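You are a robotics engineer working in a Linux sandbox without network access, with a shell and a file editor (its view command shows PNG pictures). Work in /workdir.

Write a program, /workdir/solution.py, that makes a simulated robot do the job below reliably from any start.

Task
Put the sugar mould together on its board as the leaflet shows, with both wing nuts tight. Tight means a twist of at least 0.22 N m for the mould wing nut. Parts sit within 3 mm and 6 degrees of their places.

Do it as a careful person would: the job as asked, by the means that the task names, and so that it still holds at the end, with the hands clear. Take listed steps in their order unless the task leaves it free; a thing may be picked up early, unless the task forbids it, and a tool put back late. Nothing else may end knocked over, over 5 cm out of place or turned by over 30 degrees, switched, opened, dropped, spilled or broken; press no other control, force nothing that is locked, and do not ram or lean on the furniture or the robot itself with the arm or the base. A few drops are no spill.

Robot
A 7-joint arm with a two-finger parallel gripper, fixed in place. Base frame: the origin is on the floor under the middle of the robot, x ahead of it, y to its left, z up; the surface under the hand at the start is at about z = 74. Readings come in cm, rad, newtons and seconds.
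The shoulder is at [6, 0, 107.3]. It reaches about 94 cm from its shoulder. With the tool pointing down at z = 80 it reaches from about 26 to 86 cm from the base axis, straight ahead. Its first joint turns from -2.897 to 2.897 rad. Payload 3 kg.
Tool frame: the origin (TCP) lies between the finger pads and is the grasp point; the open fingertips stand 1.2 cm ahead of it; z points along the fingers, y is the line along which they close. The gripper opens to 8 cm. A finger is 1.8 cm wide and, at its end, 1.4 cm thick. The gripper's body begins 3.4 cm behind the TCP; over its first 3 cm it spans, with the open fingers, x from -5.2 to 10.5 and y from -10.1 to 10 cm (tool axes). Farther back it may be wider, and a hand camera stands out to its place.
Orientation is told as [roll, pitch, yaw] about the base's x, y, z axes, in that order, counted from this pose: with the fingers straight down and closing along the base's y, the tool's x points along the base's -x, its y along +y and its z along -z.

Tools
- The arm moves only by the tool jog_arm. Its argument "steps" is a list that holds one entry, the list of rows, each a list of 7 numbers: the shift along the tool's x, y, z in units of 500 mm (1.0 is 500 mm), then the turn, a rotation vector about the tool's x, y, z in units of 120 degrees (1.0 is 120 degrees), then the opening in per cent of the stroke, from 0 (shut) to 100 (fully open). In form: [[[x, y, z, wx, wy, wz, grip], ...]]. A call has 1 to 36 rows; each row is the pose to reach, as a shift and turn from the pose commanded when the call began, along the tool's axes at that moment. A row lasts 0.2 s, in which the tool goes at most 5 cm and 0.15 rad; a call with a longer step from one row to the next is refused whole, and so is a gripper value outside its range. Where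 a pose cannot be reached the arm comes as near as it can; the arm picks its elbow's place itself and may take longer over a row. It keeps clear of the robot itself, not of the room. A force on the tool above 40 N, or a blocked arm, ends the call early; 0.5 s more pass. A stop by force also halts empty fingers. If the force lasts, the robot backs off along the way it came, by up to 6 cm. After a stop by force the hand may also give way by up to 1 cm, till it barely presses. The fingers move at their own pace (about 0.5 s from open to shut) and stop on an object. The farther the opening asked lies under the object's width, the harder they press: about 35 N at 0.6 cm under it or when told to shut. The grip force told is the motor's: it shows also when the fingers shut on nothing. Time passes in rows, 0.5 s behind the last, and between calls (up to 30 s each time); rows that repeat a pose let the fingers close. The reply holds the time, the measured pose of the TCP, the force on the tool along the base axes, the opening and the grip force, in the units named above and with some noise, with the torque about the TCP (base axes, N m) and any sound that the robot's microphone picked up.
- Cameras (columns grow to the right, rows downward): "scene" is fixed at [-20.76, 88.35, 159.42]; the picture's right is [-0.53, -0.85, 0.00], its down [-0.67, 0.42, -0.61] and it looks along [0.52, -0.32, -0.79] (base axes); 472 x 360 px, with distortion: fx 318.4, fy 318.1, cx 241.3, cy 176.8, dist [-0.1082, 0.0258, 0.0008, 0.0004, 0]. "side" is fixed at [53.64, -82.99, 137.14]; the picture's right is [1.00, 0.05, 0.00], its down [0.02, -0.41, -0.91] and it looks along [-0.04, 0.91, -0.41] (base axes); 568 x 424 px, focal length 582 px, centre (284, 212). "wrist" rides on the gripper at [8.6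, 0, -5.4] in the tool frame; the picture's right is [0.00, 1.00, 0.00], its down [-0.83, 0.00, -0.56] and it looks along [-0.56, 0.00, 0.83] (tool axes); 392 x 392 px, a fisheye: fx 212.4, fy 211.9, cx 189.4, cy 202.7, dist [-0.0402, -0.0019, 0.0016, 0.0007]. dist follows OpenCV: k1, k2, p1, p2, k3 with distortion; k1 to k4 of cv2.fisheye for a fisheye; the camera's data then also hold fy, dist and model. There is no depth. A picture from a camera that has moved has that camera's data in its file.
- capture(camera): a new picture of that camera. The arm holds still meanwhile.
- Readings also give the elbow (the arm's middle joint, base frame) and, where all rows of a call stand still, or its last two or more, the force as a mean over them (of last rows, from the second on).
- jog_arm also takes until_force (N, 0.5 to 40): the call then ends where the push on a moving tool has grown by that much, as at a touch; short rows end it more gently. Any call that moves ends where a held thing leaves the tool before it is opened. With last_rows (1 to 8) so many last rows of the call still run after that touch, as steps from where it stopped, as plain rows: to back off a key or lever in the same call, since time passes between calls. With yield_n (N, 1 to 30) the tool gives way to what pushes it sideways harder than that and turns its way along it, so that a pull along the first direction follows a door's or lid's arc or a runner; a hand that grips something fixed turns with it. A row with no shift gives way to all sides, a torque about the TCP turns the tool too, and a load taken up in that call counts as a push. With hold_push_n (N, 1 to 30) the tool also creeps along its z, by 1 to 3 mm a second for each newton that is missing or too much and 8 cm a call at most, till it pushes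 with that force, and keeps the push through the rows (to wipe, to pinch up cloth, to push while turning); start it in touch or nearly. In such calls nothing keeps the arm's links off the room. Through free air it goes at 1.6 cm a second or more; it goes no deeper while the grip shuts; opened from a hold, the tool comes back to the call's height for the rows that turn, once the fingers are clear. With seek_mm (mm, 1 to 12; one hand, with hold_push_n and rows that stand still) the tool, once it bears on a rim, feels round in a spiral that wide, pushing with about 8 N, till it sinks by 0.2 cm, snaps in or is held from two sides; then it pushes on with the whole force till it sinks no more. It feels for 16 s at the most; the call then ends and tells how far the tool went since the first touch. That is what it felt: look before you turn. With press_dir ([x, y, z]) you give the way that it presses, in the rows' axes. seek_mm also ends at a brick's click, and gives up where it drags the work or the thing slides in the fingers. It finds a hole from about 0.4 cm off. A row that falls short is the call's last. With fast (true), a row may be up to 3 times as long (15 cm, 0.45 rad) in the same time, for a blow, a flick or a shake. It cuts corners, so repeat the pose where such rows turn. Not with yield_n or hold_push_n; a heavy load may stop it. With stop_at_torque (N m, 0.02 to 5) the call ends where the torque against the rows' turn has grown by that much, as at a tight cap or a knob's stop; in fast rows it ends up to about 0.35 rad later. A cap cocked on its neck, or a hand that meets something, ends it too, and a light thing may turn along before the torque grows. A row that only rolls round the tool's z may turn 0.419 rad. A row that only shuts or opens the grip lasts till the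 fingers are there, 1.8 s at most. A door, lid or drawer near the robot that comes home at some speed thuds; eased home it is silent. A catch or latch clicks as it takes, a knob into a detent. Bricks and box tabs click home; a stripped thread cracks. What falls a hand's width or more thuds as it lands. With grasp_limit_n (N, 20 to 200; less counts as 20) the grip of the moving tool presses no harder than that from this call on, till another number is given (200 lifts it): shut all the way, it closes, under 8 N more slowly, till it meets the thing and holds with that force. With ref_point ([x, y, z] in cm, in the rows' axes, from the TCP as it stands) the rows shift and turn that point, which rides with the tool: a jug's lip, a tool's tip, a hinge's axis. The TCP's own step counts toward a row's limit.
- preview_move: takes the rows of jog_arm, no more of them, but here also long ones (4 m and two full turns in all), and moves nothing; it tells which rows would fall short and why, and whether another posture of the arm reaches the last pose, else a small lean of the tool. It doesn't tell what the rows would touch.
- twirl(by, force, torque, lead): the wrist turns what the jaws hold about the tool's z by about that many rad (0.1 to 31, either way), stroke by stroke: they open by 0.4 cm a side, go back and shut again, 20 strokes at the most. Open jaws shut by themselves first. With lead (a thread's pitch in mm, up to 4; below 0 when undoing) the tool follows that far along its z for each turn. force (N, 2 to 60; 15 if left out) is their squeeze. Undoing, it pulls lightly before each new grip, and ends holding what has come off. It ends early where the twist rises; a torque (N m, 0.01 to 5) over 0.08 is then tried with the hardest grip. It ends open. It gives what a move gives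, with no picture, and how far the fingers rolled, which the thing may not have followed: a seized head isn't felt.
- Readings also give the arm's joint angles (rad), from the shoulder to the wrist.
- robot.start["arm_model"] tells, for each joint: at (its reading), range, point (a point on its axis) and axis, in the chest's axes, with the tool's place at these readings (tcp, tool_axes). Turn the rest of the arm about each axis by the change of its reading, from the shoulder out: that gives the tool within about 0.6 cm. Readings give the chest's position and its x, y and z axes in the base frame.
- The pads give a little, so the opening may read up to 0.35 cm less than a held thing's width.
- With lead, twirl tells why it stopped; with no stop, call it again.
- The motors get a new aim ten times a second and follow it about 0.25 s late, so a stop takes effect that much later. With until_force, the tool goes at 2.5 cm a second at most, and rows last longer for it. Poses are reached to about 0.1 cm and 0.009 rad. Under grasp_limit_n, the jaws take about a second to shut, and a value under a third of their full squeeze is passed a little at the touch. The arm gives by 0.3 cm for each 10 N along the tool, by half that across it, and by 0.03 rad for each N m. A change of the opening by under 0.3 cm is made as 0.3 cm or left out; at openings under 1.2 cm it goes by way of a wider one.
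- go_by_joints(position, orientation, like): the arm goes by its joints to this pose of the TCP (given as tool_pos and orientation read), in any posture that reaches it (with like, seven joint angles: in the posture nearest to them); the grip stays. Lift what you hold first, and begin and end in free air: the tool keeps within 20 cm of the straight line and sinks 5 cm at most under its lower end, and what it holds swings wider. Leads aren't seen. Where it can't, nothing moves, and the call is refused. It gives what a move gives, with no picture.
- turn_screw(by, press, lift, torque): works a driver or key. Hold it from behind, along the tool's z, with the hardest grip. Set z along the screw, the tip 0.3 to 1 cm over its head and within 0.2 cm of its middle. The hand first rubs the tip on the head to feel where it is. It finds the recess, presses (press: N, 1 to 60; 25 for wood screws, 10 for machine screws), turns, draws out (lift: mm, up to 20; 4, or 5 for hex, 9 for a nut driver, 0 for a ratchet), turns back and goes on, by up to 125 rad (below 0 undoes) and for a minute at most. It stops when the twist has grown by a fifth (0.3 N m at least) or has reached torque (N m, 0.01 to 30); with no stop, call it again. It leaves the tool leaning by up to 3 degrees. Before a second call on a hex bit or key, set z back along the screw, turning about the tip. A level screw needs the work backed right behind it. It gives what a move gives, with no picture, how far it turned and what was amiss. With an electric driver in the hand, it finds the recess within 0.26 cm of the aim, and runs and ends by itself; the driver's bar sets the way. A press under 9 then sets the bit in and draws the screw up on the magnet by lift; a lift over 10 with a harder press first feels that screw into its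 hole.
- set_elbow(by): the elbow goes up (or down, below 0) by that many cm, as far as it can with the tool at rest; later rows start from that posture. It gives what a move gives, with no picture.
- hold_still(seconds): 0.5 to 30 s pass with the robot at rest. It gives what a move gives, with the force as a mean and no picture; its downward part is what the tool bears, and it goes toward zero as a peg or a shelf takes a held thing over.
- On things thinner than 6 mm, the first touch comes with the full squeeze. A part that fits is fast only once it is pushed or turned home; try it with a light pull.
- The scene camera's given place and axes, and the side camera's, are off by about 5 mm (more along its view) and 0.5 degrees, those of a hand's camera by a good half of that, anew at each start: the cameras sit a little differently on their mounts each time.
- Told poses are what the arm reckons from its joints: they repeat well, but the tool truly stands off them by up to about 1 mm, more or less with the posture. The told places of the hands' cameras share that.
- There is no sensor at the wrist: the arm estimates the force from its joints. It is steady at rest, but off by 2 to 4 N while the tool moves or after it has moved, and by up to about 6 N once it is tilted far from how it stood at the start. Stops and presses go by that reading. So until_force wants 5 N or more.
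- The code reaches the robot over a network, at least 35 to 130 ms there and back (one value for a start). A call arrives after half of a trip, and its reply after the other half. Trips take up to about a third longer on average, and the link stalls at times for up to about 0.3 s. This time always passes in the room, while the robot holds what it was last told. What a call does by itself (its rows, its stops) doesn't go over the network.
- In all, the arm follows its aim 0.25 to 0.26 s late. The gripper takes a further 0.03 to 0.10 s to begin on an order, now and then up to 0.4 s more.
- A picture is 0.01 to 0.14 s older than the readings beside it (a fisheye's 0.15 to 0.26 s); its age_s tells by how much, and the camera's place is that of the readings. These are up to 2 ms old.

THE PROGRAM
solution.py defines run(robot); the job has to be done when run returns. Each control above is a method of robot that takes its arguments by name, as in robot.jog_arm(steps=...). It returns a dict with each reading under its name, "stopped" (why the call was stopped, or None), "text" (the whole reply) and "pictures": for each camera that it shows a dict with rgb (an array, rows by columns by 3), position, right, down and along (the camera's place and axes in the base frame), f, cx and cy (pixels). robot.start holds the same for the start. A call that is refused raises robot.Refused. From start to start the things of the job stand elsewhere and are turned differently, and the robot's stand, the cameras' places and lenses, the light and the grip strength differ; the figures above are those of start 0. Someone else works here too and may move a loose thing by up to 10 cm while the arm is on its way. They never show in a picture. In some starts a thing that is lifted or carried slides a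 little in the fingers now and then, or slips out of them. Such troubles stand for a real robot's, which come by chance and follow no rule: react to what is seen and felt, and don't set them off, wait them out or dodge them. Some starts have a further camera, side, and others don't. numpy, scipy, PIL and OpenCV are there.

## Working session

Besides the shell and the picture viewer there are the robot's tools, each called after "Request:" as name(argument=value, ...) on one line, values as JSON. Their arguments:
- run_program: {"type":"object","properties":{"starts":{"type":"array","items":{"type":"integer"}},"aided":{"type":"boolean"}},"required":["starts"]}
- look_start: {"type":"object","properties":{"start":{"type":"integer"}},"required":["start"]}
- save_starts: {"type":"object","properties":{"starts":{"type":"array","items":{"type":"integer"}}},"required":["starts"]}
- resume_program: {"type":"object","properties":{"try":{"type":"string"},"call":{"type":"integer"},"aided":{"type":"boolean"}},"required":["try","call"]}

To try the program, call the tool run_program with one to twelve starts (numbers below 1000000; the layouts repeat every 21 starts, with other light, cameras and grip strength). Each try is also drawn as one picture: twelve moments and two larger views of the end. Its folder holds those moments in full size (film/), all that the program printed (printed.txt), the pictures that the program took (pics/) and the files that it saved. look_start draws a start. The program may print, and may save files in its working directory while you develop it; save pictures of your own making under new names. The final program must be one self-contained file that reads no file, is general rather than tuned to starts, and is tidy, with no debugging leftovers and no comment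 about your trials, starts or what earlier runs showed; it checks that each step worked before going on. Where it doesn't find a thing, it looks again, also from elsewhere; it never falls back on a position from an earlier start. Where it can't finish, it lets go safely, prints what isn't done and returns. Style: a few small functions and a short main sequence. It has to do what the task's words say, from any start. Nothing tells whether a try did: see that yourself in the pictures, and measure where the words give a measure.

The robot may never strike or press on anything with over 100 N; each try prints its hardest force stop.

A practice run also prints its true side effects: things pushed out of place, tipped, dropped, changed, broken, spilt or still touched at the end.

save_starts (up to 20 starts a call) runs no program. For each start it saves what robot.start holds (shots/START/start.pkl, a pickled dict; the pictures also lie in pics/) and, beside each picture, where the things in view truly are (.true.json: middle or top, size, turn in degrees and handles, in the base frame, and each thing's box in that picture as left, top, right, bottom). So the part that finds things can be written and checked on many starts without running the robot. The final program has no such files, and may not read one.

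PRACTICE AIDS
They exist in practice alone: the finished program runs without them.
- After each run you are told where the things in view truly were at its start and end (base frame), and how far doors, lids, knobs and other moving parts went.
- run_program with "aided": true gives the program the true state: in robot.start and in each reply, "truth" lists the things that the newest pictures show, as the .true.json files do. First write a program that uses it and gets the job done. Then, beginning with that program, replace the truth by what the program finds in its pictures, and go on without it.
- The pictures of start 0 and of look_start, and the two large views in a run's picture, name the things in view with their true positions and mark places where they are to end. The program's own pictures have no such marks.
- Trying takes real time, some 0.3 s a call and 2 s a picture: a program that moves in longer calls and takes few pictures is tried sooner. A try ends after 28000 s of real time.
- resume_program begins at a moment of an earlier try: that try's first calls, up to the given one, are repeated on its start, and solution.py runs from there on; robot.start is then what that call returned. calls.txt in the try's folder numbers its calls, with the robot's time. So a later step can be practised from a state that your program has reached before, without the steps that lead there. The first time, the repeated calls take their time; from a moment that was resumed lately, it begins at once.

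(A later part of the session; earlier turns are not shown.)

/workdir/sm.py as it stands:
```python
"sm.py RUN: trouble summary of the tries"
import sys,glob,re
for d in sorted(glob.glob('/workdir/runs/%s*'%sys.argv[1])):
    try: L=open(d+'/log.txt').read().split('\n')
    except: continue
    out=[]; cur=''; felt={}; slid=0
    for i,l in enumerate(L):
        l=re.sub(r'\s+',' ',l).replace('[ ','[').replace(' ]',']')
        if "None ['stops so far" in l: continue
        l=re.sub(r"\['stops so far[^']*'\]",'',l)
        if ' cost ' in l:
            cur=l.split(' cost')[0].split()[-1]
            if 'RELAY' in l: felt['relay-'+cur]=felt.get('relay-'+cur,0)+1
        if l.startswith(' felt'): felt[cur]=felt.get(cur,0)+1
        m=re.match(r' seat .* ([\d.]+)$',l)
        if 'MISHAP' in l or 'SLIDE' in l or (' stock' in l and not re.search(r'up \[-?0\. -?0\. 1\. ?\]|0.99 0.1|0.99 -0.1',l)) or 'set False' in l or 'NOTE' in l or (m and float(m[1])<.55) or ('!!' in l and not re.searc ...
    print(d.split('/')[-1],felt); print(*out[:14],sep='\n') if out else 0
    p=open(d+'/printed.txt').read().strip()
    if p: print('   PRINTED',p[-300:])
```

```bash
cd /workdir; grep -v "approach SLAT 0.[0-4]" runs/051_start102/log.txt | head -48 | cut -c1-170; python sm.py 051 | cut -c1-190
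```

```text
cross slat cost 5.1 t 716.7 RELAY w 0.79 3.8 [0.  0.  2.5] [ 0.  0. -1.] call 0
MISHAP the cross slat is no longer where it was 747.2 [79.36 46.45 82.57] 3.84 call 4
    stock cross slat [30.82 34.51  1.41] up [-0.   -0.01  1.  ]
cross slat cost 5.6 t 811.4 RELAY w 0.79 4.0 [0.  0.  2.5] [ 0.  0. -1.] call 60
    #15 approach SLAT 0.86 [ 0.05 -0.09 -0.09] [-1  1 -7]
    !! t=852.5 stopped in row 20: the force on the tool changed by as much as was ask [] [-0.6, -1.5, 4.4] 4.0
    reached [-0.03  0.03  0.11] [-0.6, -1.5, 4.4]
    #16 take SLAT 0.41 [-0.   -0.03 -0.  ] [2 0 1]
    #17 check_hold SLAT 0.61 [-0.16 -0.05 -0.16] [-10  41  -1]
    #17 check_hold SLAT 0.33 [-0.02 -0.03 -0.  ] [ 1  0 -2]
    !! t=871.9 stopped in row 8: the force on the tool changed by as much as was aske [] [-0.4, -0.4, 3.3] 0.7
cross slat cost 0.3 t 875.8 direct w 0.79 2.3 [0.  0.  2.5] [ 0.  0. -1.] call 78
    #18 approach SLAT 0.93 [ 0.   -0.03 -0.04] [-1  0  8]
    reached [ 0.03  0.05 -0.03] [-0.2, 1.1, 1.3]
    #19 take SLAT 0.85 [-0.03 -0.05  0.01] [2 0 1]
    #20 check_hold SLAT 0.82 [-0.05  0.    0.02] [-3 -1 -1]
    #20 check_hold SLAT 0.83 [-0.04  0.01  0.01] [-2  0 -1]
    #20 locate_mould MOULD 0.81 [-0.01 -0.12  0.  ] [0 1 6]
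    #21 check_hold SLAT 0.79 [ 0.02 -0.01  0.04] [-1 -8 -1]
    #21 check_hold SLAT 0.80 [-0.01 -0.    0.  ] [0 0 0]
    #21 locate_mould MOULD 0.75 [-0.04 -0.11 -0.  ] [0 1 5]
    #22 check_hold SLAT 0.79 [ 0.02 -0.    0.03] [-1 -3 -1]
    #22 check_hold SLAT 0.77 [-0.01  0.    0.01] [0 0 0]
    #22 locate_mould MOULD 0.78 [-0.05 -0.07  0.01] [0 1 5]
    down -0.03 [-0.04 -0.03 -0.03 -4.04  1.38  0.19]
    #23 locate_mould MOULD 0.80 [ 0.01 -0.11 -0.02] [-1  0  5]
    #23 inspect SLAT 0.95 [ 0.06 -0.02 -0.01] [ 1  0 -2]
    seat [ 0.06 -0.02 -0.01  0.78  0.21 -1.64] 0.00 0.99 0.95
long comb cost 1.7 t 915.7 direct w 0.79 2.3 [-2.1  0.   2.7] [-0.39  0.   -0.92] call 108
    #24 approach COMB 0.91 [0.02 0.05 0.02] [ 0  0 -1]
    reached [-0.07  0.07  0.07] [0.4, 1.5, -0.7]
    #25 take COMB 0.88 [ 0.03  0.02 -0.  ] [-1  0 -5]
    #26 check_hold COMB 0.85 [ 0.15  0.02 -0.01] [-2 36  3]
    #26 check_hold COMB 0.76 [0.   0.02 0.  ] [-1  0  3]
    #26 locate_mould MOULD 0.68 [-0.02 -0.16 -0.02] [1 1 4]
    #27 check_hold COMB 0.89 [-0.07  0.01  0.07] [-1 25  1]
    #27 check_hold COMB 0.91 [0.   0.01 0.  ] [-1  0  1]
    #27 locate_mould MOULD 0.76 [-0.   -0.16 -0.05] [1 1 5]
    #28 check_hold COMB 0.85 [0.16 0.01 0.08] [-1 26  1]
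    #28 check_hold COMB 0.92 [0. 0. 0.] [0 0 0]
    #28 locate_mould MOULD 0.75 [-0.01 -0.15 -0.  ] [1 0 5]
    down 0.02 [-0.1  -0.1   0.02  0.17 -0.29  1.61]
    #29 locate_mould MOULD 0.66 [ 0.02 -0.14 -0.03] [-1  1  6]
    #29 inspect COMB 0.86 [-0.01 -0.08 -0.  ] [ 2  0 -1]
    seat [-0.01 -0.08 -0.    2.26  0.15 -0.89] 0.00 1.00 0.86
long comb cost 1.7 t 954.5 direct w 0.79 2.3 [-2.1  0.   2.7] [-0.39  0.   -0.92] call 133
    #30 approach COMB 1.00 [0.02 0.04 0.04] [0 1 1]
    reached [-0.09 -0.04 -0.06] [-0.3, -0.9, 3.8]
051_start102 {'relay-slat': 2, 'comb': 1, 'relay-nut': 2, 'nut': 5}
   15 slat: MISHAP the cross slat is no longer where it was 747.2 [79.36 46.45 82.57] 3.84 call 4
   16 slat:  stock cross slat [30.82 34.51 1.41] up [-0. -0.01 1.]
   335 nut: MISHAP the wing nut would not go in 1589.1 [44.56 35.14 83.03] 3.92 call 459
   349 nut:  stock wing nut [13.46 -4.66 7.19] up [-0.34 0.92 -0.2]
```

```bash
cd /workdir && awk '/^wing nut/{f=1} f' runs/051_start102/log.txt | grep -v -E "inspect NUT|    nut |tight" | awk '{k=$1 $2; if ($2=="check_hold"){ if(k==pk){ if($4>best){best=$4;line=$0}; next} else { if(line!="")print line; pk=k;best=$4;line=$0; next}} if(line!=""){print line; line=""; pk=""} print}' | grep -v "locate_mould" | cut -c1-185 | head -90
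```

```text
wing nut cost 0.6 t 1072.9 RELAY w 4.1 5.5 [-0.01  0.71  1.69] [-0.04 -0.98  0.17] call 215
    #47 approach NUT 0.63 [ 0.08 -0.02  0.11] [-11  -7 -13]
    #47 approach NUT 0.45 [-0.11 -0.04  0.15] [ 23 -96   2]
    #47 approach NUT 0.38 [ 0.28 -0.07  0.13] [ 58 105  -5]
    #47 approach NUT 0.27 [-0.06 -0.2  -0.32] [  4  46 -30]
    #47 approach NUT 0.38 [-0.1  -0.07 -0.1 ] [ 46 -64  41]
    #47 approach NUT 0.30 [ 0.19 -0.19 -0.19] [ 15  20 -14]
    reached [ 0.03 -0.03  0.03] [0.3, -0.2, 1.8]
    #48 take NUT 0.61 [-0.02 -0.   -0.02] [-32  28   9]
    #49 check_hold NUT 0.42 [-0.06 -0.03  0.  ] [113  35   6]
wing nut cost 0.3 t 1135.2 direct w 4.1 5.6 [0.05 0.44 1.44] [ 0.16 -0.76 -0.62] call 235
    #50 approach NUT 0.60 [ 0.01  0.01 -0.43] [ -2  -4 -38]
    #50 approach NUT 0.25 [ 0.08  0.07 -0.03] [ 76 -98  -9]
    #50 approach NUT 0.37 [-0.17 -0.02 -0.16] [-14  44 -24]
    #50 approach NUT 0.38 [ 0.01 -0.03 -0.04] [-8 -7 13]
    #50 approach NUT 0.35 [-0.1   0.05  0.18] [-27  29 -45]
    #50 approach NUT 0.30 [-0.04  0.03  0.06] [ -3 -10  -7]
    reached [ 0.03 -0.01  0.07] [0.7, 1.8, -2.5]
    #51 take NUT 0.46 [-0.05  0.07  0.04] [23  6  4]
    #52 check_hold NUT 0.61 [-0.06  0.03  0.06] [ 44 -25  22]
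    #53 check_hold NUT 0.59 [-0. -0.  0.] [0 0 0]
    #54 check_hold NUT 0.53 [ 0.04 -0.2  -0.01] [-51  11 -56]
    #55 check_hold NUT 0.57 [-0.  0.  0.] [0 0 0]
    !! t=1199.2 stopped in row 8: the force on the tool changed by as much as was aske [] [1.8, 1.6, -0.8] 3.89
    down 0.34 [-0.    0.03  0.34  0.87  4.75 -1.95]
    !! t=1216.4 None ['the tool went since the first touch: [-0.06, -0.02, -0.26]'] [-0.3, -0.9, 3.2] 3.92
    #56 check_hold NUT 0.50 [ 0.04 -0.12  0.01] [ 14  17 -68]
    felt -0.05 [   0.21   -0.07   -0.05 -151.87  -30.37  -64.22]
    !! t=1399.8 stopped in row 16: the torque grew by the amount asked; the commanded  [] [-1.4, -0.5, 1.3] 2.23
    !! t=1412.5 stopped in row 8: the torque grew by the amount asked; the commanded p [] [-0.2, 0.2, 0.6] 2.06
wing nut cost 2.0 t 1419.9 RELAY w 1.45 4.2 [0.07 0.86 0.7 ] [ 0.33 -0.94  0.  ] call 380
    #72 approach NUT 0.70 [-0.07  0.01  0.04] [11 -3 -1]
    reached [ 0.02 -0.04  0.04] [-0.7, 1.7, -0.2]
    #73 take NUT 0.37 [ 0.02 -0.01 -0.07] [-3  2 -6]
    #74 check_hold NUT 0.53 [-0.12  0.16 -0.05] [-3  9  3]
wing nut cost 0.3 t 1484.4 direct w 4.1 5.6 [-0.05  0.44  1.44] [-0.16 -0.76 -0.62] call 404
    #75 approach NUT 0.50 [-0.21 -0.09  0.04] [-80 171 -20]
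    #75 approach NUT 0.20 [ 0.02  0.03 -0.04] [ 7 11 25]
    #75 approach NUT 0.40 [-0.01 -0.01  0.  ] [-4 54  5]
    #75 approach NUT 0.29 [-0.09 -0.02 -0.  ] [  1  30 -12]
    #75 approach NUT 0.21 [0.04 0.13 0.12] [ 17 -20  28]
    #75 approach NUT 0.36 [-0.03 -0.01  0.02] [-13  32   1]
wing nut cost 0.3 t 1492.8 direct w 4.1 5.6 [-0.05  0.44  1.44] [-0.16 -0.76 -0.62] call 409
    #76 approach NUT 0.71 [-0.27 -0.02  0.02] [ -9 173 -31]
wing nut cost 0.3 t 1498.9 direct w 4.1 5.6 [0.05 0.44 1.44] [ 0.16 -0.76 -0.62] call 413
    #77 approach NUT 0.62 [ 0.04  0.03 -0.04] [  3  12 -10]
    #77 approach NUT 0.49 [-0.12 -0.12 -0.21] [-43  23 -30]
    #77 approach NUT 0.28 [-0.12 -0.    0.02] [ 5 24  5]
    #77 approach NUT 0.32 [ 0.12 -0.   -0.06] [ 30 -86  27]
    #77 approach NUT 0.32 [-0.14 -0.19 -0.08] [-67  74 -73]
    #77 approach NUT 0.25 [-0.05 -0.03 -0.05] [  3  62 -36]
    reached [-0.06 -0.02  0.06] [-2.6, -0.3, 4.6]
    #78 take NUT 0.59 [-0.01 -0.03  0.05] [-36   2  22]
    #79 check_hold NUT 0.51 [-0.05  0.06  0.04] [  7  17 -25]
    #80 check_hold NUT 0.55 [-0.04  0.03  0.09] [-15 -14 -40]
    #81 check_hold NUT 0.58 [ 0.   -0.01  0.  ] [0 0 0]
    #82 check_hold NUT 0.54 [0.17 0.07 0.06] [-87  18 -25]
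    !! t=1549.0 stopped in row 8: the force on the tool changed by as much as was aske [] [0.7, 1.0, -1.3] 3.96
    down 0.48 [-0.02 -0.06  0.48 -4.43  3.73 -0.36]
    !! t=1553.5 stopped in row 2: it sank and bears again, or is held from two sides;  ['the tool went since the first touch: [-0.04, -0.11, -0.01]'] [1.6, 1.3, -0.4] 3.96
    #83 check_hold NUT 0.57 [-0.01  0.06  0.02] [30 -1 -8]
    felt 0.46 [ -0.07  -0.06   0.46  37.87 -12.35  -2.96]
    !! t=1570.8 None ['the tool went since the first touch: [-0.04, 0.0, 0.04]'] [3.2, 0.7, 5.8] 3.93
    #84 check_hold NUT 0.60 [0.16 0.11 0.06] [ 9 14 47]
    felt 0.52 [ -0.15  -0.     0.52 137.58 -18.46  72.01]
    !! t=1587.8 None ['the tool went since the first touch: [0.12, -0.7, -0.03]'] [4.9, 1.4, 5.0] 3.92
    #85 check_hold NUT 0.56 [ 0.03  0.02 -0.  ] [ 30 -17   3]
    felt 0.50 [  0.01  -0.65   0.5  168.18 -45.68  63.53]
MISHAP the wing nut would not go in 1589.1 [44.56 35.14 83.03] 3.92 call 459
    #87 check_hold NUT 0.53 [0. 0. 0.] [-1  0  1]
    !! t=1603.5 stopped in row 9: the force on the tool changed by as much as was aske [] [-2.9, -0.3, 4.2] 3.92
    stock wing nut [13.46 -4.66  7.19] up [-0.34  0.92 -0.2 ]
wing nut cost 0.3 t 1659.4 direct w 4.1 5.6 [0.05 0.44 1.44] [ 0.16 -0.76 -0.62] call 524
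    #101 approach NUT 0.61 [ 0.06  0.08 -0.09] [ 69 -60   6]
    #101 approach NUT 0.24 [ 0.04 -0.02 -0.12] [-26   3  -3]
    #101 approach NUT 0.27 [ 0.06 -0.01 -0.03] [ -1 -77  -5]
    #101 approach NUT 0.38 [ 0.02 -0.12 -0.09] [-16 -43   1]
    #101 approach NUT 0.25 [ 0.12 -0.06 -0.12] [  2 -20  24]
    #101 approach NUT 0.30 [ 0.18 -0.2  -0.21] [-20 -65  52]
    reached [ 0.06 -0.03  0.06] [-2.4, -0.5, 5.5]
    #102 take NUT 0.18 [-0.    0.09  0.02] [ 2 -7 23]
    #103 check_hold NUT 0.57 [-0.01  0.11  0.04] [ 33   8 -27]
    #104 check_hold NUT 0.53 [ 0.25 -0.04 -0.03] [-15  22  -6]
    #105 check_hold NUT 0.56 [-0.05 -0.17  0.  ] [ 84 -12 -15]
    !! t=1725.5 stopped in row 10: the force on the tool changed by as much as was ask [] [1.8, 1.5, -0.1] 3.92
    down 0.21 [-0.05 -0.04  0.21 -3.58 -4.28  7.08]
    !! t=1732.2 stopped in row 2: it sank and bears again, or is held from two sides;  ['the tool went since the first touch: [0.07, 0.04, -0.19]'] [2.5, 2.4, -0.7] 3.94
    #106 check_hold NUT 0.58 [-0.05 -0.02  0.03] [ 3  6 13]
    felt 0.06 [ -0.02   0.01   0.06   3.1  -13.34  20.51]
    !! t=1914.9 stopped in row 9: the torque grew by the amount asked; the commanded p [] [-0.5, 0.1, 1.2] 2.28
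```

Request:
run_program(starts=[105,106,107,108,109,110,111,112,113,114])

```text
start 105: the program ran to its end; ended at 1768 s after 1009 calls; force stops 0; side effects: none; picture: runs/052_start105/film.png
truly, at the start (base frame, cm): side rail middle [20.7, 67.2, 75.6], turned 42.0 degrees; end block middle [69.8, 49.8, 75.4], turned 30.0 degrees; long comb middle [5.1, 80.8, 75.4], turned -140.0 degrees; red clamp bar middle [21.5, 60.5, 75.0], turned -46.0 degrees; side rail middle [18.0, 71.8, 75.6], turned 45.0 degrees; end block middle [71.8, 7.6, 75.4], turned -29.0 degrees; long comb middle [15.4, 76.3, 75.8], turned 43.0 degrees; red clamp bar middle [29.0, 40.5, 75.0], turned 44.0 degrees; cross slat middle [53.5, 26.0, 75.8], turned -45.0 degrees; cross slat middle [56.4, 23.1, 75.8], turned -45.0 degrees; cross slat middle [59.2, 20.3, 75.8], turned -45.0 degrees; cross slat middle [62.0, 17.5, 75.8], turned -45.0 degrees; cross slat middle [64.8, 14.6, 75.8], turned -45.0 degrees; yellow locking peg middle [52.4, 31.5, 74.7], turned -159.0 degrees; yellow locking peg middle [62.5, 43.0, 74.7], turned 118.0 degrees; yellow locking peg middle [81.5, 34.1, 74.7], turned 105.0 degrees
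truly, at the end (base frame, cm): side rail middle [47.6, 57.5, 77.6], turned 135.0 degrees; end block middle [51.5, 42.4, 77.8], turned 135.0 degrees; long comb middle [40.4, 50.2, 77.8], turned 135.0 degrees; red clamp bar middle [32.6, 61.3, 79.4], turned -45.0 degrees; side rail middle [36.5, 46.3, 77.6], turned -45.0 degrees; end block middle [32.6, 61.4, 77.8], turned -45.0 degrees; long comb middle [43.9, 53.6, 77.8], turned 135.0 degrees; red clamp bar middle [51.5, 42.5, 79.4], turned -45.0 degrees; cross slat middle [48.0, 46.0, 77.8], turned -45.0 degrees; cross slat middle [42.1, 51.9, 77.8], turned -45.0 degrees; cross slat middle [36.1, 57.8, 77.8], turned -45.0 degrees; cross slat middle [45.0, 48.9, 77.8], turned -45.0 degrees; cross slat middle [39.1, 54.9, 77.8], turned -45.0 degrees; yellow locking peg middle [52.1, 53.1, 77.9], turned 59.0 degrees; yellow locking peg middle [43.2, 62.0, 77.9], turned -164.0 degrees; yellow locking peg middle [32.0, 50.8, 77.9], turned -151.0 degrees

start 106: the program ran to its end; ended at 1571 s after 935 calls; force stops 0; side effects: none; picture: runs/052_start106/film.png
truly, at the start (base frame, cm): side rail middle [10.8, 64.5, 75.6], turned 47.0 degrees; end block middle [74.3, 51.3, 75.4], turned -120.0 degrees; long comb middle [0.0, 76.3, 75.8], turned 30.0 degrees; red clamp bar middle [11.5, 45.3, 75.0], turned 39.0 degrees; side rail middle [8.1, 68.8, 75.6], turned 44.0 degrees; end block middle [55.5, 33.9, 75.4], turned -45.0 degrees; long comb middle [2.0, 72.8, 75.8], turned 30.0 degrees; red clamp bar middle [26.5, 28.6, 75.0], turned -143.0 degrees; cross slat middle [42.9, 22.4, 75.8], turned -45.0 degrees; cross slat middle [66.5, 7.3, 75.4], turned 164.0 degrees; cross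 slat middle [48.6, 16.8, 75.8], turned -45.0 degrees; cross slat middle [51.4, 13.9, 75.8], turned -45.0 degrees; cross slat middle [43.2, 29.2, 75.4], turned -34.0 degrees; yellow locking peg middle [43.7, 6.7, 74.7], turned 48.0 degrees; yellow locking peg middle [63.6, 48.5, 74.7], turned 133.0 degrees; yellow locking peg middle [77.7, 16.2, 74.7], turned -14.0 degrees
truly, at the end (base frame, cm): side rail middle [25.8, 42.8, 77.6], turned -45.0 degrees; end block middle [40.8, 38.9, 77.8], turned 135.0 degrees; long comb middle [33.1, 50.2, 77.8], turned -45.0 degrees; red clamp bar middle [22.0, 57.9, 79.4], turned -45.0 degrees; side rail middle [37.1, 54.0, 77.6], turned 135.0 degrees; end block middle [22.0, 58.0, 77.8], turned -45.0 degrees; long comb middle [29.7, 46.8, 77.8], turned -46.0 degrees; red clamp bar middle [40.8, 38.9, 79.4], turned -45.0 degrees; cross slat middle [34.4, 45.4, 77.8], turned -45.0 degrees; cross slat middle [25.5, 54.4, 77.8], turned 135.0 degrees; cross slat middle [31.4, 48.4, 77.8], turned -45.0 degrees; cross slat middle [28.5, 51.4, 77.8], turned -45.0 degrees; cross slat middle [37.3, 42.4, 77.8], turned -45.0 degrees; yellow locking peg middle [32.6, 58.4, 77.9], turned -74.0 degrees; yellow locking peg middle [21.4, 47.3, 77.9], turned 63.0 degrees; yellow locking peg middle [41.5, 49.5, 77.9], turned 69.0 degrees

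start 107: the program ran to its end; ended at 1752 s after 988 calls; force stops 1, the hardest at 40 N; side effects: none; picture: runs/052_start107/film.png
truly, at the start (base frame, cm): side rail middle [56.9, 33.8, 75.6], turned -3.0 degrees; end block middle [53.8, -8.6, 75.4], turned -91.0 degrees; long comb middle [48.6, 52.1, 75.8], turned 3.0 degrees; red clamp bar middle [35.7, 25.3, 75.0], turned -12.0 degrees; side rail middle [47.2, 41.6, 75.6], turned -6.0 degrees; end block middle [63.5, -16.8, 75.4], turned -89.0 degrees; long comb middle [46.6, 64.1, 75.4], turned -2.0 degrees; red clamp bar middle [37.6, -0.4, 75.0], turned -1.0 degrees; cross slat middle [41.3, -14.8, 75.8], turned -85.0 degrees; cross slat middle [30.7, -8.2, 75.4], turned -176.0 degrees; cross slat middle [42.0, -22.8, 75.8], turned -85.0 degrees; cross slat middle [42.3, -26.8, 75.8], turned -85.0 degrees; cross slat middle [82.5, -31.7, 75.4], turned -159.0 degrees; yellow locking peg middle [68.2, -0.7, 74.7], turned -174.0 degrees; yellow locking peg middle [42.0, -42.8, 74.7], turned 80.0 degrees; yellow locking peg middle [33.2, -34.8, 74.7], turned 14.0 degrees
truly, at the end (base frame, cm): side rail middle [59.5, 12.0, 77.6], turned 90.0 degrees; end block middle [51.6, -1.5, 77.8], turned 90.0 degrees; long comb middle [54.0, 11.9, 77.8], turned -90.0 degrees; red clamp bar middle [51.5, -1.5, 79.4], turned -90.0 degrees; side rail middle [43.7, 12.0, 77.6], turned -90.0 degrees; end block middle [51.5, 25.3, 77.8], turned -90.0 degrees; long comb middle [49.2, 11.9, 77.8], turned -90.0 degrees; red clamp bar middle [51.7, 25.4, 79.4], turned 90.0 degrees; cross slat middle [51.5, 12.0, 77.8], turned -90.0 degrees; cross slat middle [51.6, 3.5, 77.8], turned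 -90.0 degrees; cross slat middle [51.5, 16.2, 77.8], turned -90.0 degrees; cross slat middle [51.5, 20.3, 77.8], turned -90.0 degrees; cross slat middle [51.6, 7.8, 77.8], turned 90.0 degrees; yellow locking peg middle [43.7, 5.7, 77.9], turned -48.0 degrees; yellow locking peg middle [59.5, 5.7, 77.9], turned -134.0 degrees; yellow locking peg middle [59.5, 18.3, 77.9], turned -105.0 degrees

start 108: the program ran to its end; ended at 2581 s after 1546 calls; force stops 0; side effects: none; picture: runs/052_start108/film.png
truly, at the start (base frame, cm): side rail middle [22.3, 63.7, 75.6], turned -137.0 degrees; end block middle [62.4, 35.6, 75.4], turned -39.0 degrees; long comb middle [5.0, 76.6, 75.8], turned 63.0 degrees; red clamp bar middle [15.1, 41.8, 75.0], turned 46.0 degrees; side rail middle [16.0, 69.7, 75.6], turned 47.0 degrees; end block middle [77.5, 34.5, 75.4], turned -137.0 degrees; long comb middle [8.6, 74.8, 75.8], turned 63.0 degrees; red clamp bar middle [29.0, 24.4, 75.0], turned 46.0 degrees; cross slat middle [65.5, -3.4, 75.4], turned -129.0 degrees; cross slat middle [49.3, 16.1, 75.8], turned -45.0 degrees; cross slat middle [61.6, 27.4, 75.4], turned -43.0 degrees; cross slat middle [54.9, 10.4, 75.8], turned -45.0 degrees; cross slat middle [68.5, 8.2, 75.4], turned -137.0 degrees; yellow locking peg middle [72.5, 14.0, 74.7], turned 134.0 degrees; yellow locking peg middle [70.3, 28.4, 74.7], turned -155.0 degrees; yellow locking peg middle [50.0, 26.3, 74.7], turned -88.0 degrees
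truly, at the end (base frame, cm): side rail middle [29.2, 39.0, 77.6], turned -45.0 degrees; end block middle [25.4, 54.1, 77.8], turned -45.0 degrees; long comb middle [36.5, 46.2, 77.8], turned -45.0 degrees; red clamp bar middle [25.3, 54.1, 79.4], turned -46.0 degrees; side rail middle [40.4, 50.2, 77.6], turned 135.0 degrees; end block middle [44.2, 35.0, 77.8], turned 135.0 degrees; long comb middle [33.2, 42.8, 77.8], turned -45.0 degrees; red clamp bar middle [44.3, 35.1, 79.4], turned 135.0 degrees; cross slat middle [34.8, 44.6, 77.8], turned 135.0 degrees; cross slat middle [37.7, 41.5, 77.8], turned -45.0 degrees; cross slat middle [28.9, 50.5, 77.8], turned -45.0 degrees; cross slat middle [40.7, 38.6, 77.8], turned -45.0 degrees; cross slat middle [31.8, 47.5, 77.8], turned -45.0 degrees; yellow locking peg middle [36.0, 54.6, 77.9], turned -88.0 degrees; yellow locking peg middle [44.9, 45.8, 77.9], turned -90.0 degrees; yellow locking peg middle [24.7, 43.5, 77.9], turned 90.0 degrees

start 109: the program ran to its end; ended at 1900 s after 1108 calls; force stops 0; side effects: none; picture: runs/052_start109/film.png
truly, at the start (base frame, cm): side rail middle [15.4, 66.8, 75.6], turned 45.0 degrees; end block middle [52.4, 38.3, 75.4], turned -42.0 degrees; long comb middle [3.5, 77.8, 75.8], turned 52.0 degrees; red clamp bar middle [11.6, 43.3, 75.0], turned 41.0 degrees; side rail middle [12.3, 70.4, 75.6], turned 42.0 degrees; end block middle [80.0, 23.1, 75.4], turned -32.0 degrees; long comb middle [-5.6, 81.5, 75.4], turned -153.0 degrees; red clamp bar middle [28.7, 27.3, 75.0], turned 47.0 degrees; cross slat middle [42.8, 20.8, 75.8], turned -50.0 degrees; cross slat middle [59.5, 31.1, 75.4], turned -40.0 degrees; cross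 slat middle [47.9, 14.6, 75.8], turned -50.0 degrees; cross slat middle [50.4, 11.6, 75.8], turned -50.0 degrees; cross slat middle [62.1, 2.9, 75.4], turned 87.0 degrees; yellow locking peg middle [51.1, 30.0, 74.7], turned -63.0 degrees; yellow locking peg middle [48.4, 57.3, 74.7], turned 137.0 degrees; yellow locking peg middle [40.9, 26.9, 74.7], turned -128.0 degrees
truly, at the end (base frame, cm): side rail middle [25.9, 42.8, 77.6], turned -45.0 degrees; end block middle [41.1, 38.9, 77.8], turned 135.0 degrees; long comb middle [29.9, 46.7, 77.8], turned -45.0 degrees; red clamp bar middle [21.9, 57.9, 79.4], turned -46.0 degrees; side rail middle [37.2, 54.0, 77.6], turned 135.0 degrees; end block middle [22.1, 57.9, 77.8], turned -45.0 degrees; long comb middle [33.3, 50.0, 77.8], turned -45.0 degrees; red clamp bar middle [41.0, 39.0, 79.4], turned 135.0 degrees; cross slat middle [37.5, 42.4, 77.8], turned -45.0 degrees; cross slat middle [25.7, 54.3, 77.8], turned 135.0 degrees; cross slat middle [31.6, 48.4, 77.8], turned 135.0 degrees; cross slat middle [34.6, 45.4, 77.8], turned -45.0 degrees; cross slat middle [28.7, 51.3, 77.8], turned -45.0 degrees; yellow locking peg middle [32.7, 58.4, 77.9], turned 150.0 degrees; yellow locking peg middle [21.5, 47.2, 77.9], turned -105.0 degrees; yellow locking peg middle [41.6, 49.5, 77.9], turned 60.0 degrees

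start 110: the program ran to its end; ended at 1638 s after 974 calls; force stops 0; side effects: none; picture: runs/052_start110/film.png
truly, at the start (base frame, cm): side rail middle [11.8, 57.2, 75.6], turned 44.0 degrees; end block middle [72.0, 26.9, 75.4], turned 133.0 degrees; long comb middle [2.3, 77.3, 75.4], turned 51.0 degrees; red clamp bar middle [12.2, 38.6, 75.0], turned 36.0 degrees; side rail middle [6.4, 59.4, 75.6], turned 46.0 degrees; end block middle [63.1, 32.4, 75.4], turned -137.0 degrees; long comb middle [9.4, 69.7, 75.8], turned 43.0 degrees; red clamp bar middle [25.8, 20.3, 75.0], turned 49.0 degrees; cross slat middle [73.8, 12.4, 75.4], turned -16.0 degrees; cross slat middle [66.1, 0.3, 75.4], turned -130.0 degrees; cross slat middle [47.4, 9.7, 75.8], turned -53.0 degrees; cross slat middle [49.9, 6.5, 75.8], turned -53.0 degrees; cross slat middle [52.3, 3.3, 75.8], turned -53.0 degrees; yellow locking peg middle [57.3, 41.2, 74.7], turned 156.0 degrees; yellow locking peg middle [70.2, 34.1, 74.7], turned 85.0 degrees; yellow locking peg middle [81.5, 27.7, 74.7], turned -37.0 degrees
truly, at the end (base frame, cm): side rail middle [26.1, 35.8, 77.6], turned -46.0 degrees; end block middle [41.1, 31.7, 77.8], turned 134.0 degrees; long comb middle [30.0, 39.6, 77.8], turned -46.0 degrees; red clamp bar middle [22.4, 50.8, 79.4], turned -45.0 degrees; side rail middle [37.4, 46.8, 77.6], turned 135.0 degrees; end block middle [22.3, 50.9, 77.8], turned -46.0 degrees; long comb middle [33.5, 42.9, 77.8], turned -46.0 degrees; red clamp bar middle [41.1, 31.7, 79.4], turned 135.0 degrees; cross slat middle [28.8, 44.2, 77.8], turned -46.0 degrees; cross slat middle [25.9, 47.2, 77.8], turned -45.0 degrees; cross slat middle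 [37.6, 35.2, 77.8], turned -46.0 degrees; cross slat middle [34.7, 38.2, 77.8], turned -46.0 degrees; cross slat middle [31.7, 41.2, 77.8], turned -46.0 degrees; yellow locking peg middle [41.8, 42.4, 77.9], turned -76.0 degrees; yellow locking peg middle [21.7, 40.3, 77.9], turned -74.0 degrees; yellow locking peg middle [32.9, 51.3, 77.9], turned -105.0 degrees

start 111: the program ran to its end; ended at 1643 s after 963 calls; force stops 0; side effects: none; picture: runs/052_start111/film.png
truly, at the start (base frame, cm): side rail middle [6.6, 60.8, 75.6], turned 45.0 degrees; end block middle [48.4, 34.7, 75.4], turned -29.0 degrees; long comb middle [5.3, 81.8, 75.8], turned 33.0 degrees; red clamp bar middle [7.0, 41.3, 75.0], turned 44.0 degrees; side rail middle [4.7, 64.6, 75.6], turned 45.0 degrees; end block middle [68.4, 43.4, 75.4], turned 47.0 degrees; long comb middle [-10.4, 80.7, 75.4], turned 29.0 degrees; red clamp bar middle [26.4, 24.7, 75.0], turned -147.0 degrees; cross slat middle [39.4, 18.9, 75.8], turned -45.0 degrees; cross slat middle [42.2, 16.1, 75.8], turned -45.0 degrees; cross slat middle [65.7, 32.3, 75.4], turned -125.0 degrees; cross slat middle [43.1, 1.1, 75.4], turned 42.0 degrees; cross slat middle [50.7, 7.6, 75.8], turned -45.0 degrees; yellow locking peg middle [61.1, 29.7, 74.7], turned 65.0 degrees; yellow locking peg middle [73.0, 21.2, 74.7], turned 44.0 degrees; yellow locking peg middle [69.3, 15.1, 74.7], turned -26.0 degrees
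truly, at the end (base frame, cm): side rail middle [22.5, 39.1, 77.6], turned -44.0 degrees; end block middle [37.6, 35.4, 77.8], turned 135.0 degrees; long comb middle [26.4, 43.0, 77.8], turned 136.0 degrees; red clamp bar middle [18.5, 54.1, 79.4], turned 136.0 degrees; side rail middle [33.5, 50.4, 77.6], turned 136.0 degrees; end block middle [18.4, 54.1, 77.8], turned -44.0 degrees; long comb middle [29.7, 46.4, 77.8], turned 136.0 degrees; red clamp bar middle [37.5, 35.4, 79.4], turned -44.0 degrees; cross slat middle [34.0, 38.9, 77.8], turned 136.0 degrees; cross slat middle [28.0, 44.8, 77.8], turned 136.0 degrees; cross slat middle [22.0, 50.6, 77.8], turned 136.0 degrees; cross slat middle [31.0, 41.9, 77.8], turned 136.0 degrees; cross slat middle [25.0, 47.7, 77.8], turned 136.0 degrees; yellow locking peg middle [18.0, 43.5, 77.9], turned -59.0 degrees; yellow locking peg middle [38.0, 46.0, 77.9], turned -92.0 degrees; yellow locking peg middle [29.0, 54.8, 77.9], turned -120.0 degrees

start 112: the program ran to its end; ended at 1423 s after 850 calls; force stops 0; side effects: none; picture: runs/052_start112/film.png
truly, at the start (base frame, cm): side rail middle [52.4, 48.0, 75.6], turned -5.0 degrees; end block middle [70.5, -0.4, 75.4], turned -7.0 degrees; long comb middle [57.4, 66.1, 75.4], turned -177.0 degrees; red clamp bar middle [34.9, 32.9, 75.0], turned -14.0 degrees; side rail middle [55.0, 71.2, 75.6], turned -3.0 degrees; end block middle [69.6, -24.4, 75.4], turned 116.0 degrees; long comb middle [51.4, 55.4, 75.4], turned -178.0 degrees; red clamp bar middle [34.2, 11.3, 75.0], turned -4.0 degrees; cross slat middle [41.0, -3.3, 75.8], turned -92.0 degrees; cross slat middle [40.8, -7.3, 75.8], turned -92.0 degrees;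 cross slat middle [47.4, 1.8, 75.4], turned 84.0 degrees; cross slat middle [47.1, -30.2, 75.4], turned -176.0 degrees; cross slat middle [40.5, -19.3, 75.8], turned -92.0 degrees; yellow locking peg middle [56.8, -25.7, 74.7], turned 59.0 degrees; yellow locking peg middle [63.0, -10.7, 74.7], turned 92.0 degrees; yellow locking peg middle [74.0, -15.6, 74.7], turned 47.0 degrees
truly, at the end (base frame, cm): side rail middle [59.4, 21.9, 77.6], turned 90.0 degrees; end block middle [51.5, 35.3, 77.8], turned -90.0 degrees; long comb middle [53.9, 21.9, 77.8], turned 90.0 degrees; red clamp bar middle [51.5, 35.4, 79.4], turned -90.0 degrees; side rail middle [43.6, 22.0, 77.6], turned -90.0 degrees; end block middle [51.5, 8.5, 77.8], turned 90.0 degrees; long comb middle [49.0, 21.9, 77.8], turned 90.0 degrees; red clamp bar middle [51.4, 8.6, 79.4], turned -90.0 degrees; cross slat middle [51.5, 17.7, 77.8], turned 90.0 degrees; cross slat middle [51.5, 21.9, 77.8], turned 90.0 degrees; cross slat middle [51.5, 13.5, 77.8], turned 90.0 degrees; cross slat middle [51.5, 30.3, 77.8], turned -90.0 degrees; cross slat middle [51.5, 26.1, 77.8], turned -90.0 degrees; yellow locking peg middle [59.4, 15.6, 77.9], turned -151.0 degrees; yellow locking peg middle [59.4, 28.2, 77.9], turned -120.0 degrees; yellow locking peg middle [43.6, 28.3, 77.9], turned -78.0 degrees

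start 113: the program ran to its end; ended at 1450 s after 801 calls; force stops 0; side effects: none; picture: runs/052_start113/film.png
truly, at the start (base frame, cm): side rail middle [7.9, 61.6, 75.6], turned 44.0 degrees; end block middle [49.7, 30.9, 75.4], turned 87.0 degrees; long comb middle [-2.8, 70.2, 75.8], turned 48.0 degrees; red clamp bar middle [7.0, 40.8, 75.0], turned 48.0 degrees; side rail middle [4.4, 64.6, 75.6], turned 45.0 degrees; end block middle [68.7, 30.0, 75.4], turned 154.0 degrees; long comb middle [0.0, 81.9, 75.4], turned 52.0 degrees; red clamp bar middle [24.9, 24.4, 75.0], turned 39.0 degrees; cross slat middle [39.4, 18.9, 75.8], turned -45.0 degrees; cross slat middle [42.2, 16.1, 75.8], turned -45.0 degrees; cross slat middle [39.3, 4.1, 75.4], turned 45.0 degrees; cross slat middle [62.2, 0.2, 75.4], turned -22.0 degrees; cross slat middle [50.7, 7.6, 75.8], turned -45.0 degrees; yellow locking peg middle [58.8, 8.2, 74.7], turned -140.0 degrees; yellow locking peg middle [50.8, 48.6, 74.7], turned 109.0 degrees; yellow locking peg middle [70.5, 17.5, 74.7], turned 90.0 degrees
truly, at the end (base frame, cm): side rail middle [33.5, 50.5, 77.6], turned 135.0 degrees; end block middle [37.3, 35.4, 77.8], turned 135.0 degrees; long comb middle [29.5, 46.5, 77.8], turned 135.0 degrees; red clamp bar middle [18.4, 54.4, 79.4], turned -45.0 degrees; side rail middle [22.3, 39.3, 77.6], turned -45.0 degrees; end block middle [18.3, 54.4, 77.8], turned -45.0 degrees; long comb middle [26.1, 43.2, 77.8], turned -45.0 degrees; red clamp bar middle [37.2, 35.4, 79.4], turned -45.0 degrees; cross slat middle [30.8, 41.9, 77.8], turned -45.0 degrees; cross slat middle [27.9, 44.8, 77.8], turned -45.0 degrees; cross slat middle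 [33.7, 38.9, 77.8], turned 135.0 degrees; cross slat middle [21.9, 50.7, 77.8], turned -45.0 degrees; cross slat middle [24.9, 47.8, 77.8], turned -45.0 degrees; yellow locking peg middle [17.9, 43.7, 77.9], turned -105.0 degrees; yellow locking peg middle [26.7, 34.8, 77.9], turned -121.0 degrees; yellow locking peg middle [37.9, 46.0, 77.9], turned -105.0 degrees

start 114: the program ran to its end; ended at 4078 s after 2117 calls; force stops 0; side effects: none; picture: runs/052_start114/film.png
truly, at the start (base frame, cm): side rail middle [16.0, 54.7, 75.6], turned 41.0 degrees; end block middle [56.4, 27.3, 75.4], turned -58.0 degrees; long comb middle [4.0, 63.4, 75.8], turned 44.0 degrees; red clamp bar middle [15.7, 32.9, 75.0], turned 40.0 degrees; side rail middle [12.2, 58.7, 75.6], turned 43.0 degrees; end block middle [71.0, 28.6, 75.4], turned 135.0 degrees; long comb middle [5.2, 75.7, 75.4], turned 30.0 degrees; red clamp bar middle [32.6, 19.0, 75.0], turned 45.0 degrees; cross slat middle [47.9, -4.5, 75.4], turned -131.0 degrees; cross slat middle [81.8, 8.9, 75.4], turned -144.0 degrees; cross slat middle [51.9, 8.1, 75.8], turned -46.0 degrees; cross slat middle [54.7, 5.2, 75.8], turned -46.0 degrees; cross slat middle [58.1, -7.6, 75.4], turned -129.0 degrees; yellow locking peg middle [71.9, 1.3, 74.7], turned 22.0 degrees; yellow locking peg middle [70.4, 40.7, 74.7], turned -52.0 degrees; yellow locking peg middle [65.3, -2.6, 74.7], turned -108.0 degrees
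truly, at the end (base frame, cm): side rail middle [29.2, 32.4, 77.6], turned -45.0 degrees; end block middle [44.3, 28.3, 77.8], turned 135.0 degrees; long comb middle [36.6, 39.5, 77.8], turned -45.0 degrees; red clamp bar middle [25.4, 47.5, 79.4], turned -45.0 degrees; side rail middle [40.4, 43.4, 77.6], turned 135.0 degrees; end block middle [25.3, 47.4, 77.8], turned -46.0 degrees; long comb middle [33.1, 36.2, 77.8], turned -45.0 degrees; red clamp bar middle [44.1, 28.5, 79.4], turned 129.0 degrees; cross slat middle [34.8, 37.9, 77.8], turned -45.0 degrees; cross slat middle [31.9, 40.8, 77.8], turned 135.0 degrees; cross slat middle [40.8, 31.9, 77.8], turned -45.0 degrees; cross slat middle [37.8, 34.9, 77.8], turned -45.0 degrees; cross slat middle [28.9, 43.8, 77.8], turned -46.0 degrees; yellow locking peg middle [36.0, 47.9, 77.9], turned -120.0 degrees; yellow locking peg middle [33.7, 27.9, 77.9], turned -60.0 degrees; yellow locking peg middle [44.9, 38.9, 77.9], turned 120.0 degrees
Not done, because the fingers missed the wing nut. Still to be fitted: 1 x wing nut.
```

```bash
cd /workdir; python sm.py 052 | cut -c1-170 | head -90
```

```text
052_start105 {'relay-peg': 3, 'nut': 2, 'relay-nut': 2}
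   104 peg: locking peg cost 2.0 t 467.6 SLIDE w 0 0 [0.18 2.26 1.26] [0.48 -0.87 -0.1] call 278
   386 nut: MISHAP the fingers met something beside the wing nut 1401.4 [35.03 82.6 79.09] 4.2 call 808
   387 nut:  stock wing nut [-26. 16.41 0.81] up [-0.28 0.96 0.01]
052_start106 {'relay-peg': 1, 'block': 2, 'slat': 2, 'comb': 1, 'nut': 1}
   30 rail: MISHAP the side rail is no longer where it was 147.3 [10.75 64.32 82.45] 3.68 call 97
052_start107 {'relay-peg': 1, 'comb': 1, 'relay-bar': 1, 'nut': 1, 'relay-nut': 2}
   72 peg:  NOTE refused it found no way there; nothing moved [43.97 17.92 94.89] [0.06 0.33 -0. 2.17 0.8 1.71 0.47]
   266 bar: MISHAP the clamp bar did not come up 844.7 [35.85 25.34 81.24] 0.0 call 514
   268 bar:  stock clamp bar [-14.23 -20.69 0.99] up [-0. 0. -1.]
   285 bar:  !! t=988.8 stopped in row 18: the force on the tool passed its limit at 40 N (the [] [2.6, 3.0, 0.2] 4.04
   376 nut: MISHAP the wing nut did not come up 1357.1 [67.58 9.11 79.6] 0.0 call 768
   377 nut:  stock wing nut [3.17 16.58 0.81] up [0.19 0.98 0.02]
052_start108 {'rail': 1, 'relay-peg': 1, 'relay-nut': 2, 'nut': 1}
   9 rail: MISHAP the arm was stopped on its way 124.8 [40.6 50.6 84.05] 0.0 call 85
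   38 rail:  stock side rail [-22.32 4.28 1.6] up [0. -0.01 1.]
   39 rail:  stock side rail [0.03 7.91 3.57] up [0. -0.01 1.]
   109 peg: MISHAP the fingers met something beside the locking peg 408.7 [47.95 26.28 76.5] 3.3 call 261
   349 nut: MISHAP the wing nut did not come up 1193.0 [23.49 63.38 84.06] 3.97 call 750
   352 nut:  stock wing nut [14.16 17.34 0.83] up [0.01 1. 0.]
   353 nut:  stock wing nut [-13.5 4.92 7.24] up [-0.39 0.92 -0.01]
   359 nut: MISHAP the wing nut did not come up 1313.0 [23.81 62.94 83.99] 3.97 call 824
   362 nut:  stock wing nut [14.17 17.32 0.83] up [0. 1. -0.01]
   363 nut:  stock wing nut [-13.48 4.73 7.24] up [-0.4 0.92 0.01]
   369 nut: MISHAP the wing nut did not come up 1435.6 [23.63 62.81 84.05] 3.91 call 901
   372 nut:  stock wing nut [14.19 17.34 0.82] up [0. 1. 0.01]
   373 nut:  stock wing nut [-13.57 4.5 7.25] up [-0.39 0.92 -0.02]
   379 nut: MISHAP the wing nut did not come up 1551.9 [23.44 62.94 84.1] 3.95 call 976
052_start109 {'relay-peg': 2, 'slat': 3, 'comb': 1, 'relay-nut': 1, 'nut': 1}
   114 block: MISHAP the end block did not come up 482.0 [80.04 23.11 80.42] 0.0 call 294
   206 slat: MISHAP the arm was stopped on its way 775.3 [47.1 21.26 90.07] 0.0 call 477
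   209 slat:  stock cross slat [31.47 -9.11 2.63] up [0. -0.01 1.]
   296 comb: MISHAP the long comb did not come up 1064.2 [-11.14 78.67 81.56] 0.0 call 671
   297 comb:  stock long comb [-49.66 -2.79 1.38] up [-0. 0.01 1.]
   347 nut: MISHAP the wing nut is no longer where it was 1269.5 [70.11 13.13 81.27] 5.57 call 796
   348 nut:  stock wing nut [34.61 22.51 0.84] up [-0.02 1. 0.02]
   349 nut:  stock wing nut [48.78 -5.8 0.84] up [-0.3 0.95 0.02]
   359 nut:  NOTE refused it found no way there; nothing moved [21.47 58.48 94.95] [1.61 0.87 -0. 1.29 -0.88 1.98 -0.47]
052_start110 {'relay-peg': 2, 'comb': 1, 'nut': 2}
   56 peg: MISHAP the fingers met something beside the locking peg 258.6 [58.14 43.02 80.02] 3.3 call 172
052_start111 {'rail': 1, 'slat': 5, 'nut': 1}
   20 rail: MISHAP the side rail is no longer where it was 116.9 [4.74 64.52 82.91] 4.71 call 77
   30 rail:  stock side rail [-26.33 -3.85 1.59] up [-0. -0.01 1.]
   270 slat: MISHAP the cross slat would not go in 792.5 [30.98 41.77 82.4] 0.71 call 484
052_start112 {'comb': 1, 'nut': 1, 'relay-nut': 1}
   99 peg:  seat [-0.08 -0.06 -0. 0.96 -0.31 -0.] 0.19 1.00 0.51
052_start113 {'relay-peg': 1, 'comb': 1, 'nut': 1, 'relay-nut': 1}
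052_start114 {'relay-peg': 2, 'block': 1, 'comb': 1, 'nut': 2, 'relay-nut': 1}
   137 block: MISHAP the end block did not come up 559.7 [56.34 27.36 79.06] 0.0 call 335
   513 nut: MISHAP the wing nut does not come down tight 1730.0 [44.41 28.24 87.5] 5.35 call 965
   514 nut:  stock wing nut [13.51 -0.04 7.52] up [0. 0.02 1.]
   587 nut: MISHAP the wing nut does not come down tight 2153.8 [44.55 28.21 87.55] 5.35 call 1169
   588 nut:  stock wing nut [13.52 -0. 7.51] up [-0.01 0.01 1.]
   661 nut: MISHAP the wing nut does not come down tight 2579.9 [44.46 28.28 87.46] 5.35 call 1373
   662 nut:  stock wing nut [13.54 -0.04 7.52] up [-0.02 0.1 0.99]
   735 nut: MISHAP the wing nut does not come down tight 3000.0 [44.45 28.23 87.59] 5.35 call 1577
   736 nut:  stock wing nut [13.48 -0.06 7.53] up [0. 0.01 1.]
   809 nut: MISHAP the wing nut does not come down tight 3426.3 [44.5 28.24 87.49] 5.35 call 1781
   810 nut:  stock wing nut [13.5 -0.04 7.5] up [-0.02 0.03 1.]
   883 nut: MISHAP the wing nut does not come down tight 3850.8 [44.44 28.25 87.51] 5.35 call 1985
   884 nut:  stock wing nut [13.25 0.31 7.47] up [-0.39 0.92 0.03]
   893 nut: MISHAP the fingers missed the wing nut 3954.9 [44.78 28.24 82.31] 1.7 call 2047
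   PRINTED Not done, because the fingers missed the wing nut. Still to be fitted: 1 x wing nut.
```

```bash
cd /workdir && sed -n 425,520p runs/052_start114/log.txt | grep -v -E "locate_mould" | cut -c1-170 | awk 'NR<34 || NR>62'; echo ======; sed -n 338,362p runs/052_start108/log.txt | cut -c1-260
```

```text
    !! t=1390.0 stopped in row 10: the force on the tool changed by as much as was ask [] [-0.2, 0.3, 1.1] 4.05
    down 0.11 [ 0.03  0.03  0.11 -3.06  0.3   6.06]
    !! t=1395.8 stopped in row 2: it sank and bears again, or is held from two sides;  ['the tool went since the first touch: [0.07, -0.3, -0.78]'] [1.0, 0.8, 1.8] 4.05
    #166 check_hold NUT 0.50 [0.01 0.   0.01] [6 0 1]
    #166 check_hold NUT 0.48 [0.04 0.07 0.01] [ 12  26 -25]
    #166 check_hold NUT 0.36 [-0.05  0.02  0.03] [28 -8  1]
    #166 check_hold NUT 0.52 [ 0.03 -0.02 -0.01] [ -9 -23  22]
    #166 check_hold NUT 0.37 [-0.02 -0.05 -0.01] [-85 -10  -9]
    #166 check_hold NUT 0.43 [-0.03 -0.05 -0.01] [ 22 -22  -1]
    #166 check_hold NUT 0.34 [-0.06  0.09  0.02] [ 68  -2 -11]
    #166 check_hold NUT 0.30 [-0.    0.15 -0.03] [  7  26 -10]
    #166 check_hold NUT 0.23 [ 0.03  0.   -0.  ] [ 40   9 -33]
    #166 check_hold NUT 0.33 [-0.08 -0.11  0.  ] [ 31 -16  -9]
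    #166 check_hold NUT 0.42 [-0.03  0.12 -0.02] [68 -9 -4]
    #166 check_hold NUT 0.51 [ 0.01  0.   -0.  ] [0 0 0]
    felt -0.69 [ 0.34  0.16 -0.69  3.48 -1.86  6.84]
    #167 inspect NUT 0.32 [-0.   -0.   -0.02] [ 0  0 25]
    nut 0.78 0.32
    #168 inspect NUT 0.33 [0.   0.   0.08] [ 0  0 11]
    nut 0.81 0.33
    #169 inspect NUT 0.25 [-0.    0.    0.04] [ 0  0 14]
    nut 0.79 0.25
    #170 inspect NUT 0.24 [ 0.    0.   -0.01] [ 0  0 35]
    nut 0.72 0.24
    #171 inspect NUT 0.28 [ 0.   -0.   -0.03] [ 0  0 24]
    nut 0.62 0.28
    #172 inspect NUT 0.33 [ 0.    0.   -0.06] [ 0  0 13]
    nut 0.50 0.33
    #173 inspect NUT 0.32 [ 0.    0.   -0.08] [  0   0 -26]
    nut 0.36 0.32
    #174 inspect NUT 0.77 [-0.    0.   -0.33] [  0   0 -59]
    nut -0.03 0.77
    #175 inspect NUT 0.74 [ 0.    0.   -0.04] [  0   0 -63]
    #190 inspect NUT 0.72 [ 0.    0.   -0.05] [  0   0 -35]
    nut -0.05 0.72
MISHAP the wing nut does not come down tight 1730.0 [44.41 28.24 87.5 ] 5.35 call 965
    stock wing nut [13.51 -0.04  7.52] up [0.   0.02 1.  ]
    #205 inspect NUT 0.52 [ 0.    0.   -0.02] [  0   0 -22]
    nut -0.01 0.52
    #206 inspect NUT 0.68 [ 0. -0. -0.] [  0   0 -68]
    nut -0.00 0.68
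======
wing nut cost 0.6 t 1107.5 RELAY w 4.1 5.5 [-0.01  0.82  1.68] [-0.04 -0.98  0.17] call 720
    #151 approach NUT 0.70 [ 0.08 -0.    0.08] [-13 -16 -20]
    reached [ 0.04 -0.01  0.01] [-1.3, -0.6, 0.5]
    #152 take NUT 0.60 [-0.04  0.07 -0.04] [-9 23  8]
    #153 check_hold NUT 0.65 [-0.    0.02 -0.04] [ 9 12  1]
    #153 check_hold NUT 0.64 [ 0.   -0.01 -0.  ] [ 0  0 -1]
wing nut cost 0.3 t 1170.3 direct w 4.1 5.6 [0.05 0.44 1.44] [ 0.16 -0.76 -0.62] call 741
    #154 approach NUT 0.78 [0.06 0.04 0.05] [ 27 -29 -78]
    reached [-0.03 -0.03  0.05] [-1.4, 3.1, 0.2]
    #155 take NUT 0.76 [-0.07 -0.02  0.09] [-39  19   7]
    !! t=1193.0 None ['out of reach, approached as far as the arm can: row 11 (row 11: the arm is stretched; short by 1.1 cm and 0.0 rad)'] [-0.8, 2.9, -0.1] 3.97
MISHAP the wing nut did not come up 1193.0 [23.49 63.38 84.06] 3.97 call 750
    #157 check_hold NUT 0.71 [-0.01  0.    0.06] [ 9 14  2]
    #157 check_hold NUT 0.67 [0.01 0.   0.  ] [0 0 0]
    stock wing nut [14.16 17.34  0.83] up [0.01 1.   0.  ]
    stock wing nut [-13.5    4.92   7.24] up [-0.39  0.92 -0.01]
wing nut cost 0.3 t 1265.8 direct w 4.1 5.6 [0.05 0.44 1.44] [ 0.16 -0.76 -0.63] call 815
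    #171 approach NUT 0.79 [-0.08 -0.02  0.01] [ 0 14  2]
    reached [-0.01 -0.05 -0.01] [-0.7, 2.5, 1.3]
    #172 take NUT 0.70 [-0.05 -0.08  0.08] [-25   2  14]
    !! t=1313.0 None ['out of reach, approached as far as the arm can: row 11 (row 11: the arm is stretched; short by 0.7 cm and 0.0 rad)'] [-2.8, 1.9, 0.6] 3.97
MISHAP the wing nut did not come up 1313.0 [23.81 62.94 83.99] 3.97 call 824
    #174 check_hold NUT 0.73 [-0.06 -0.04  0.03] [  6  42 -24]
    #174 check_hold NUT 0.51 [ 0.   -0.02  0.  ] [ 0  0 -1]
    stock wing nut [14.17 17.32  0.83] up [ 0.    1.   -0.01]
```

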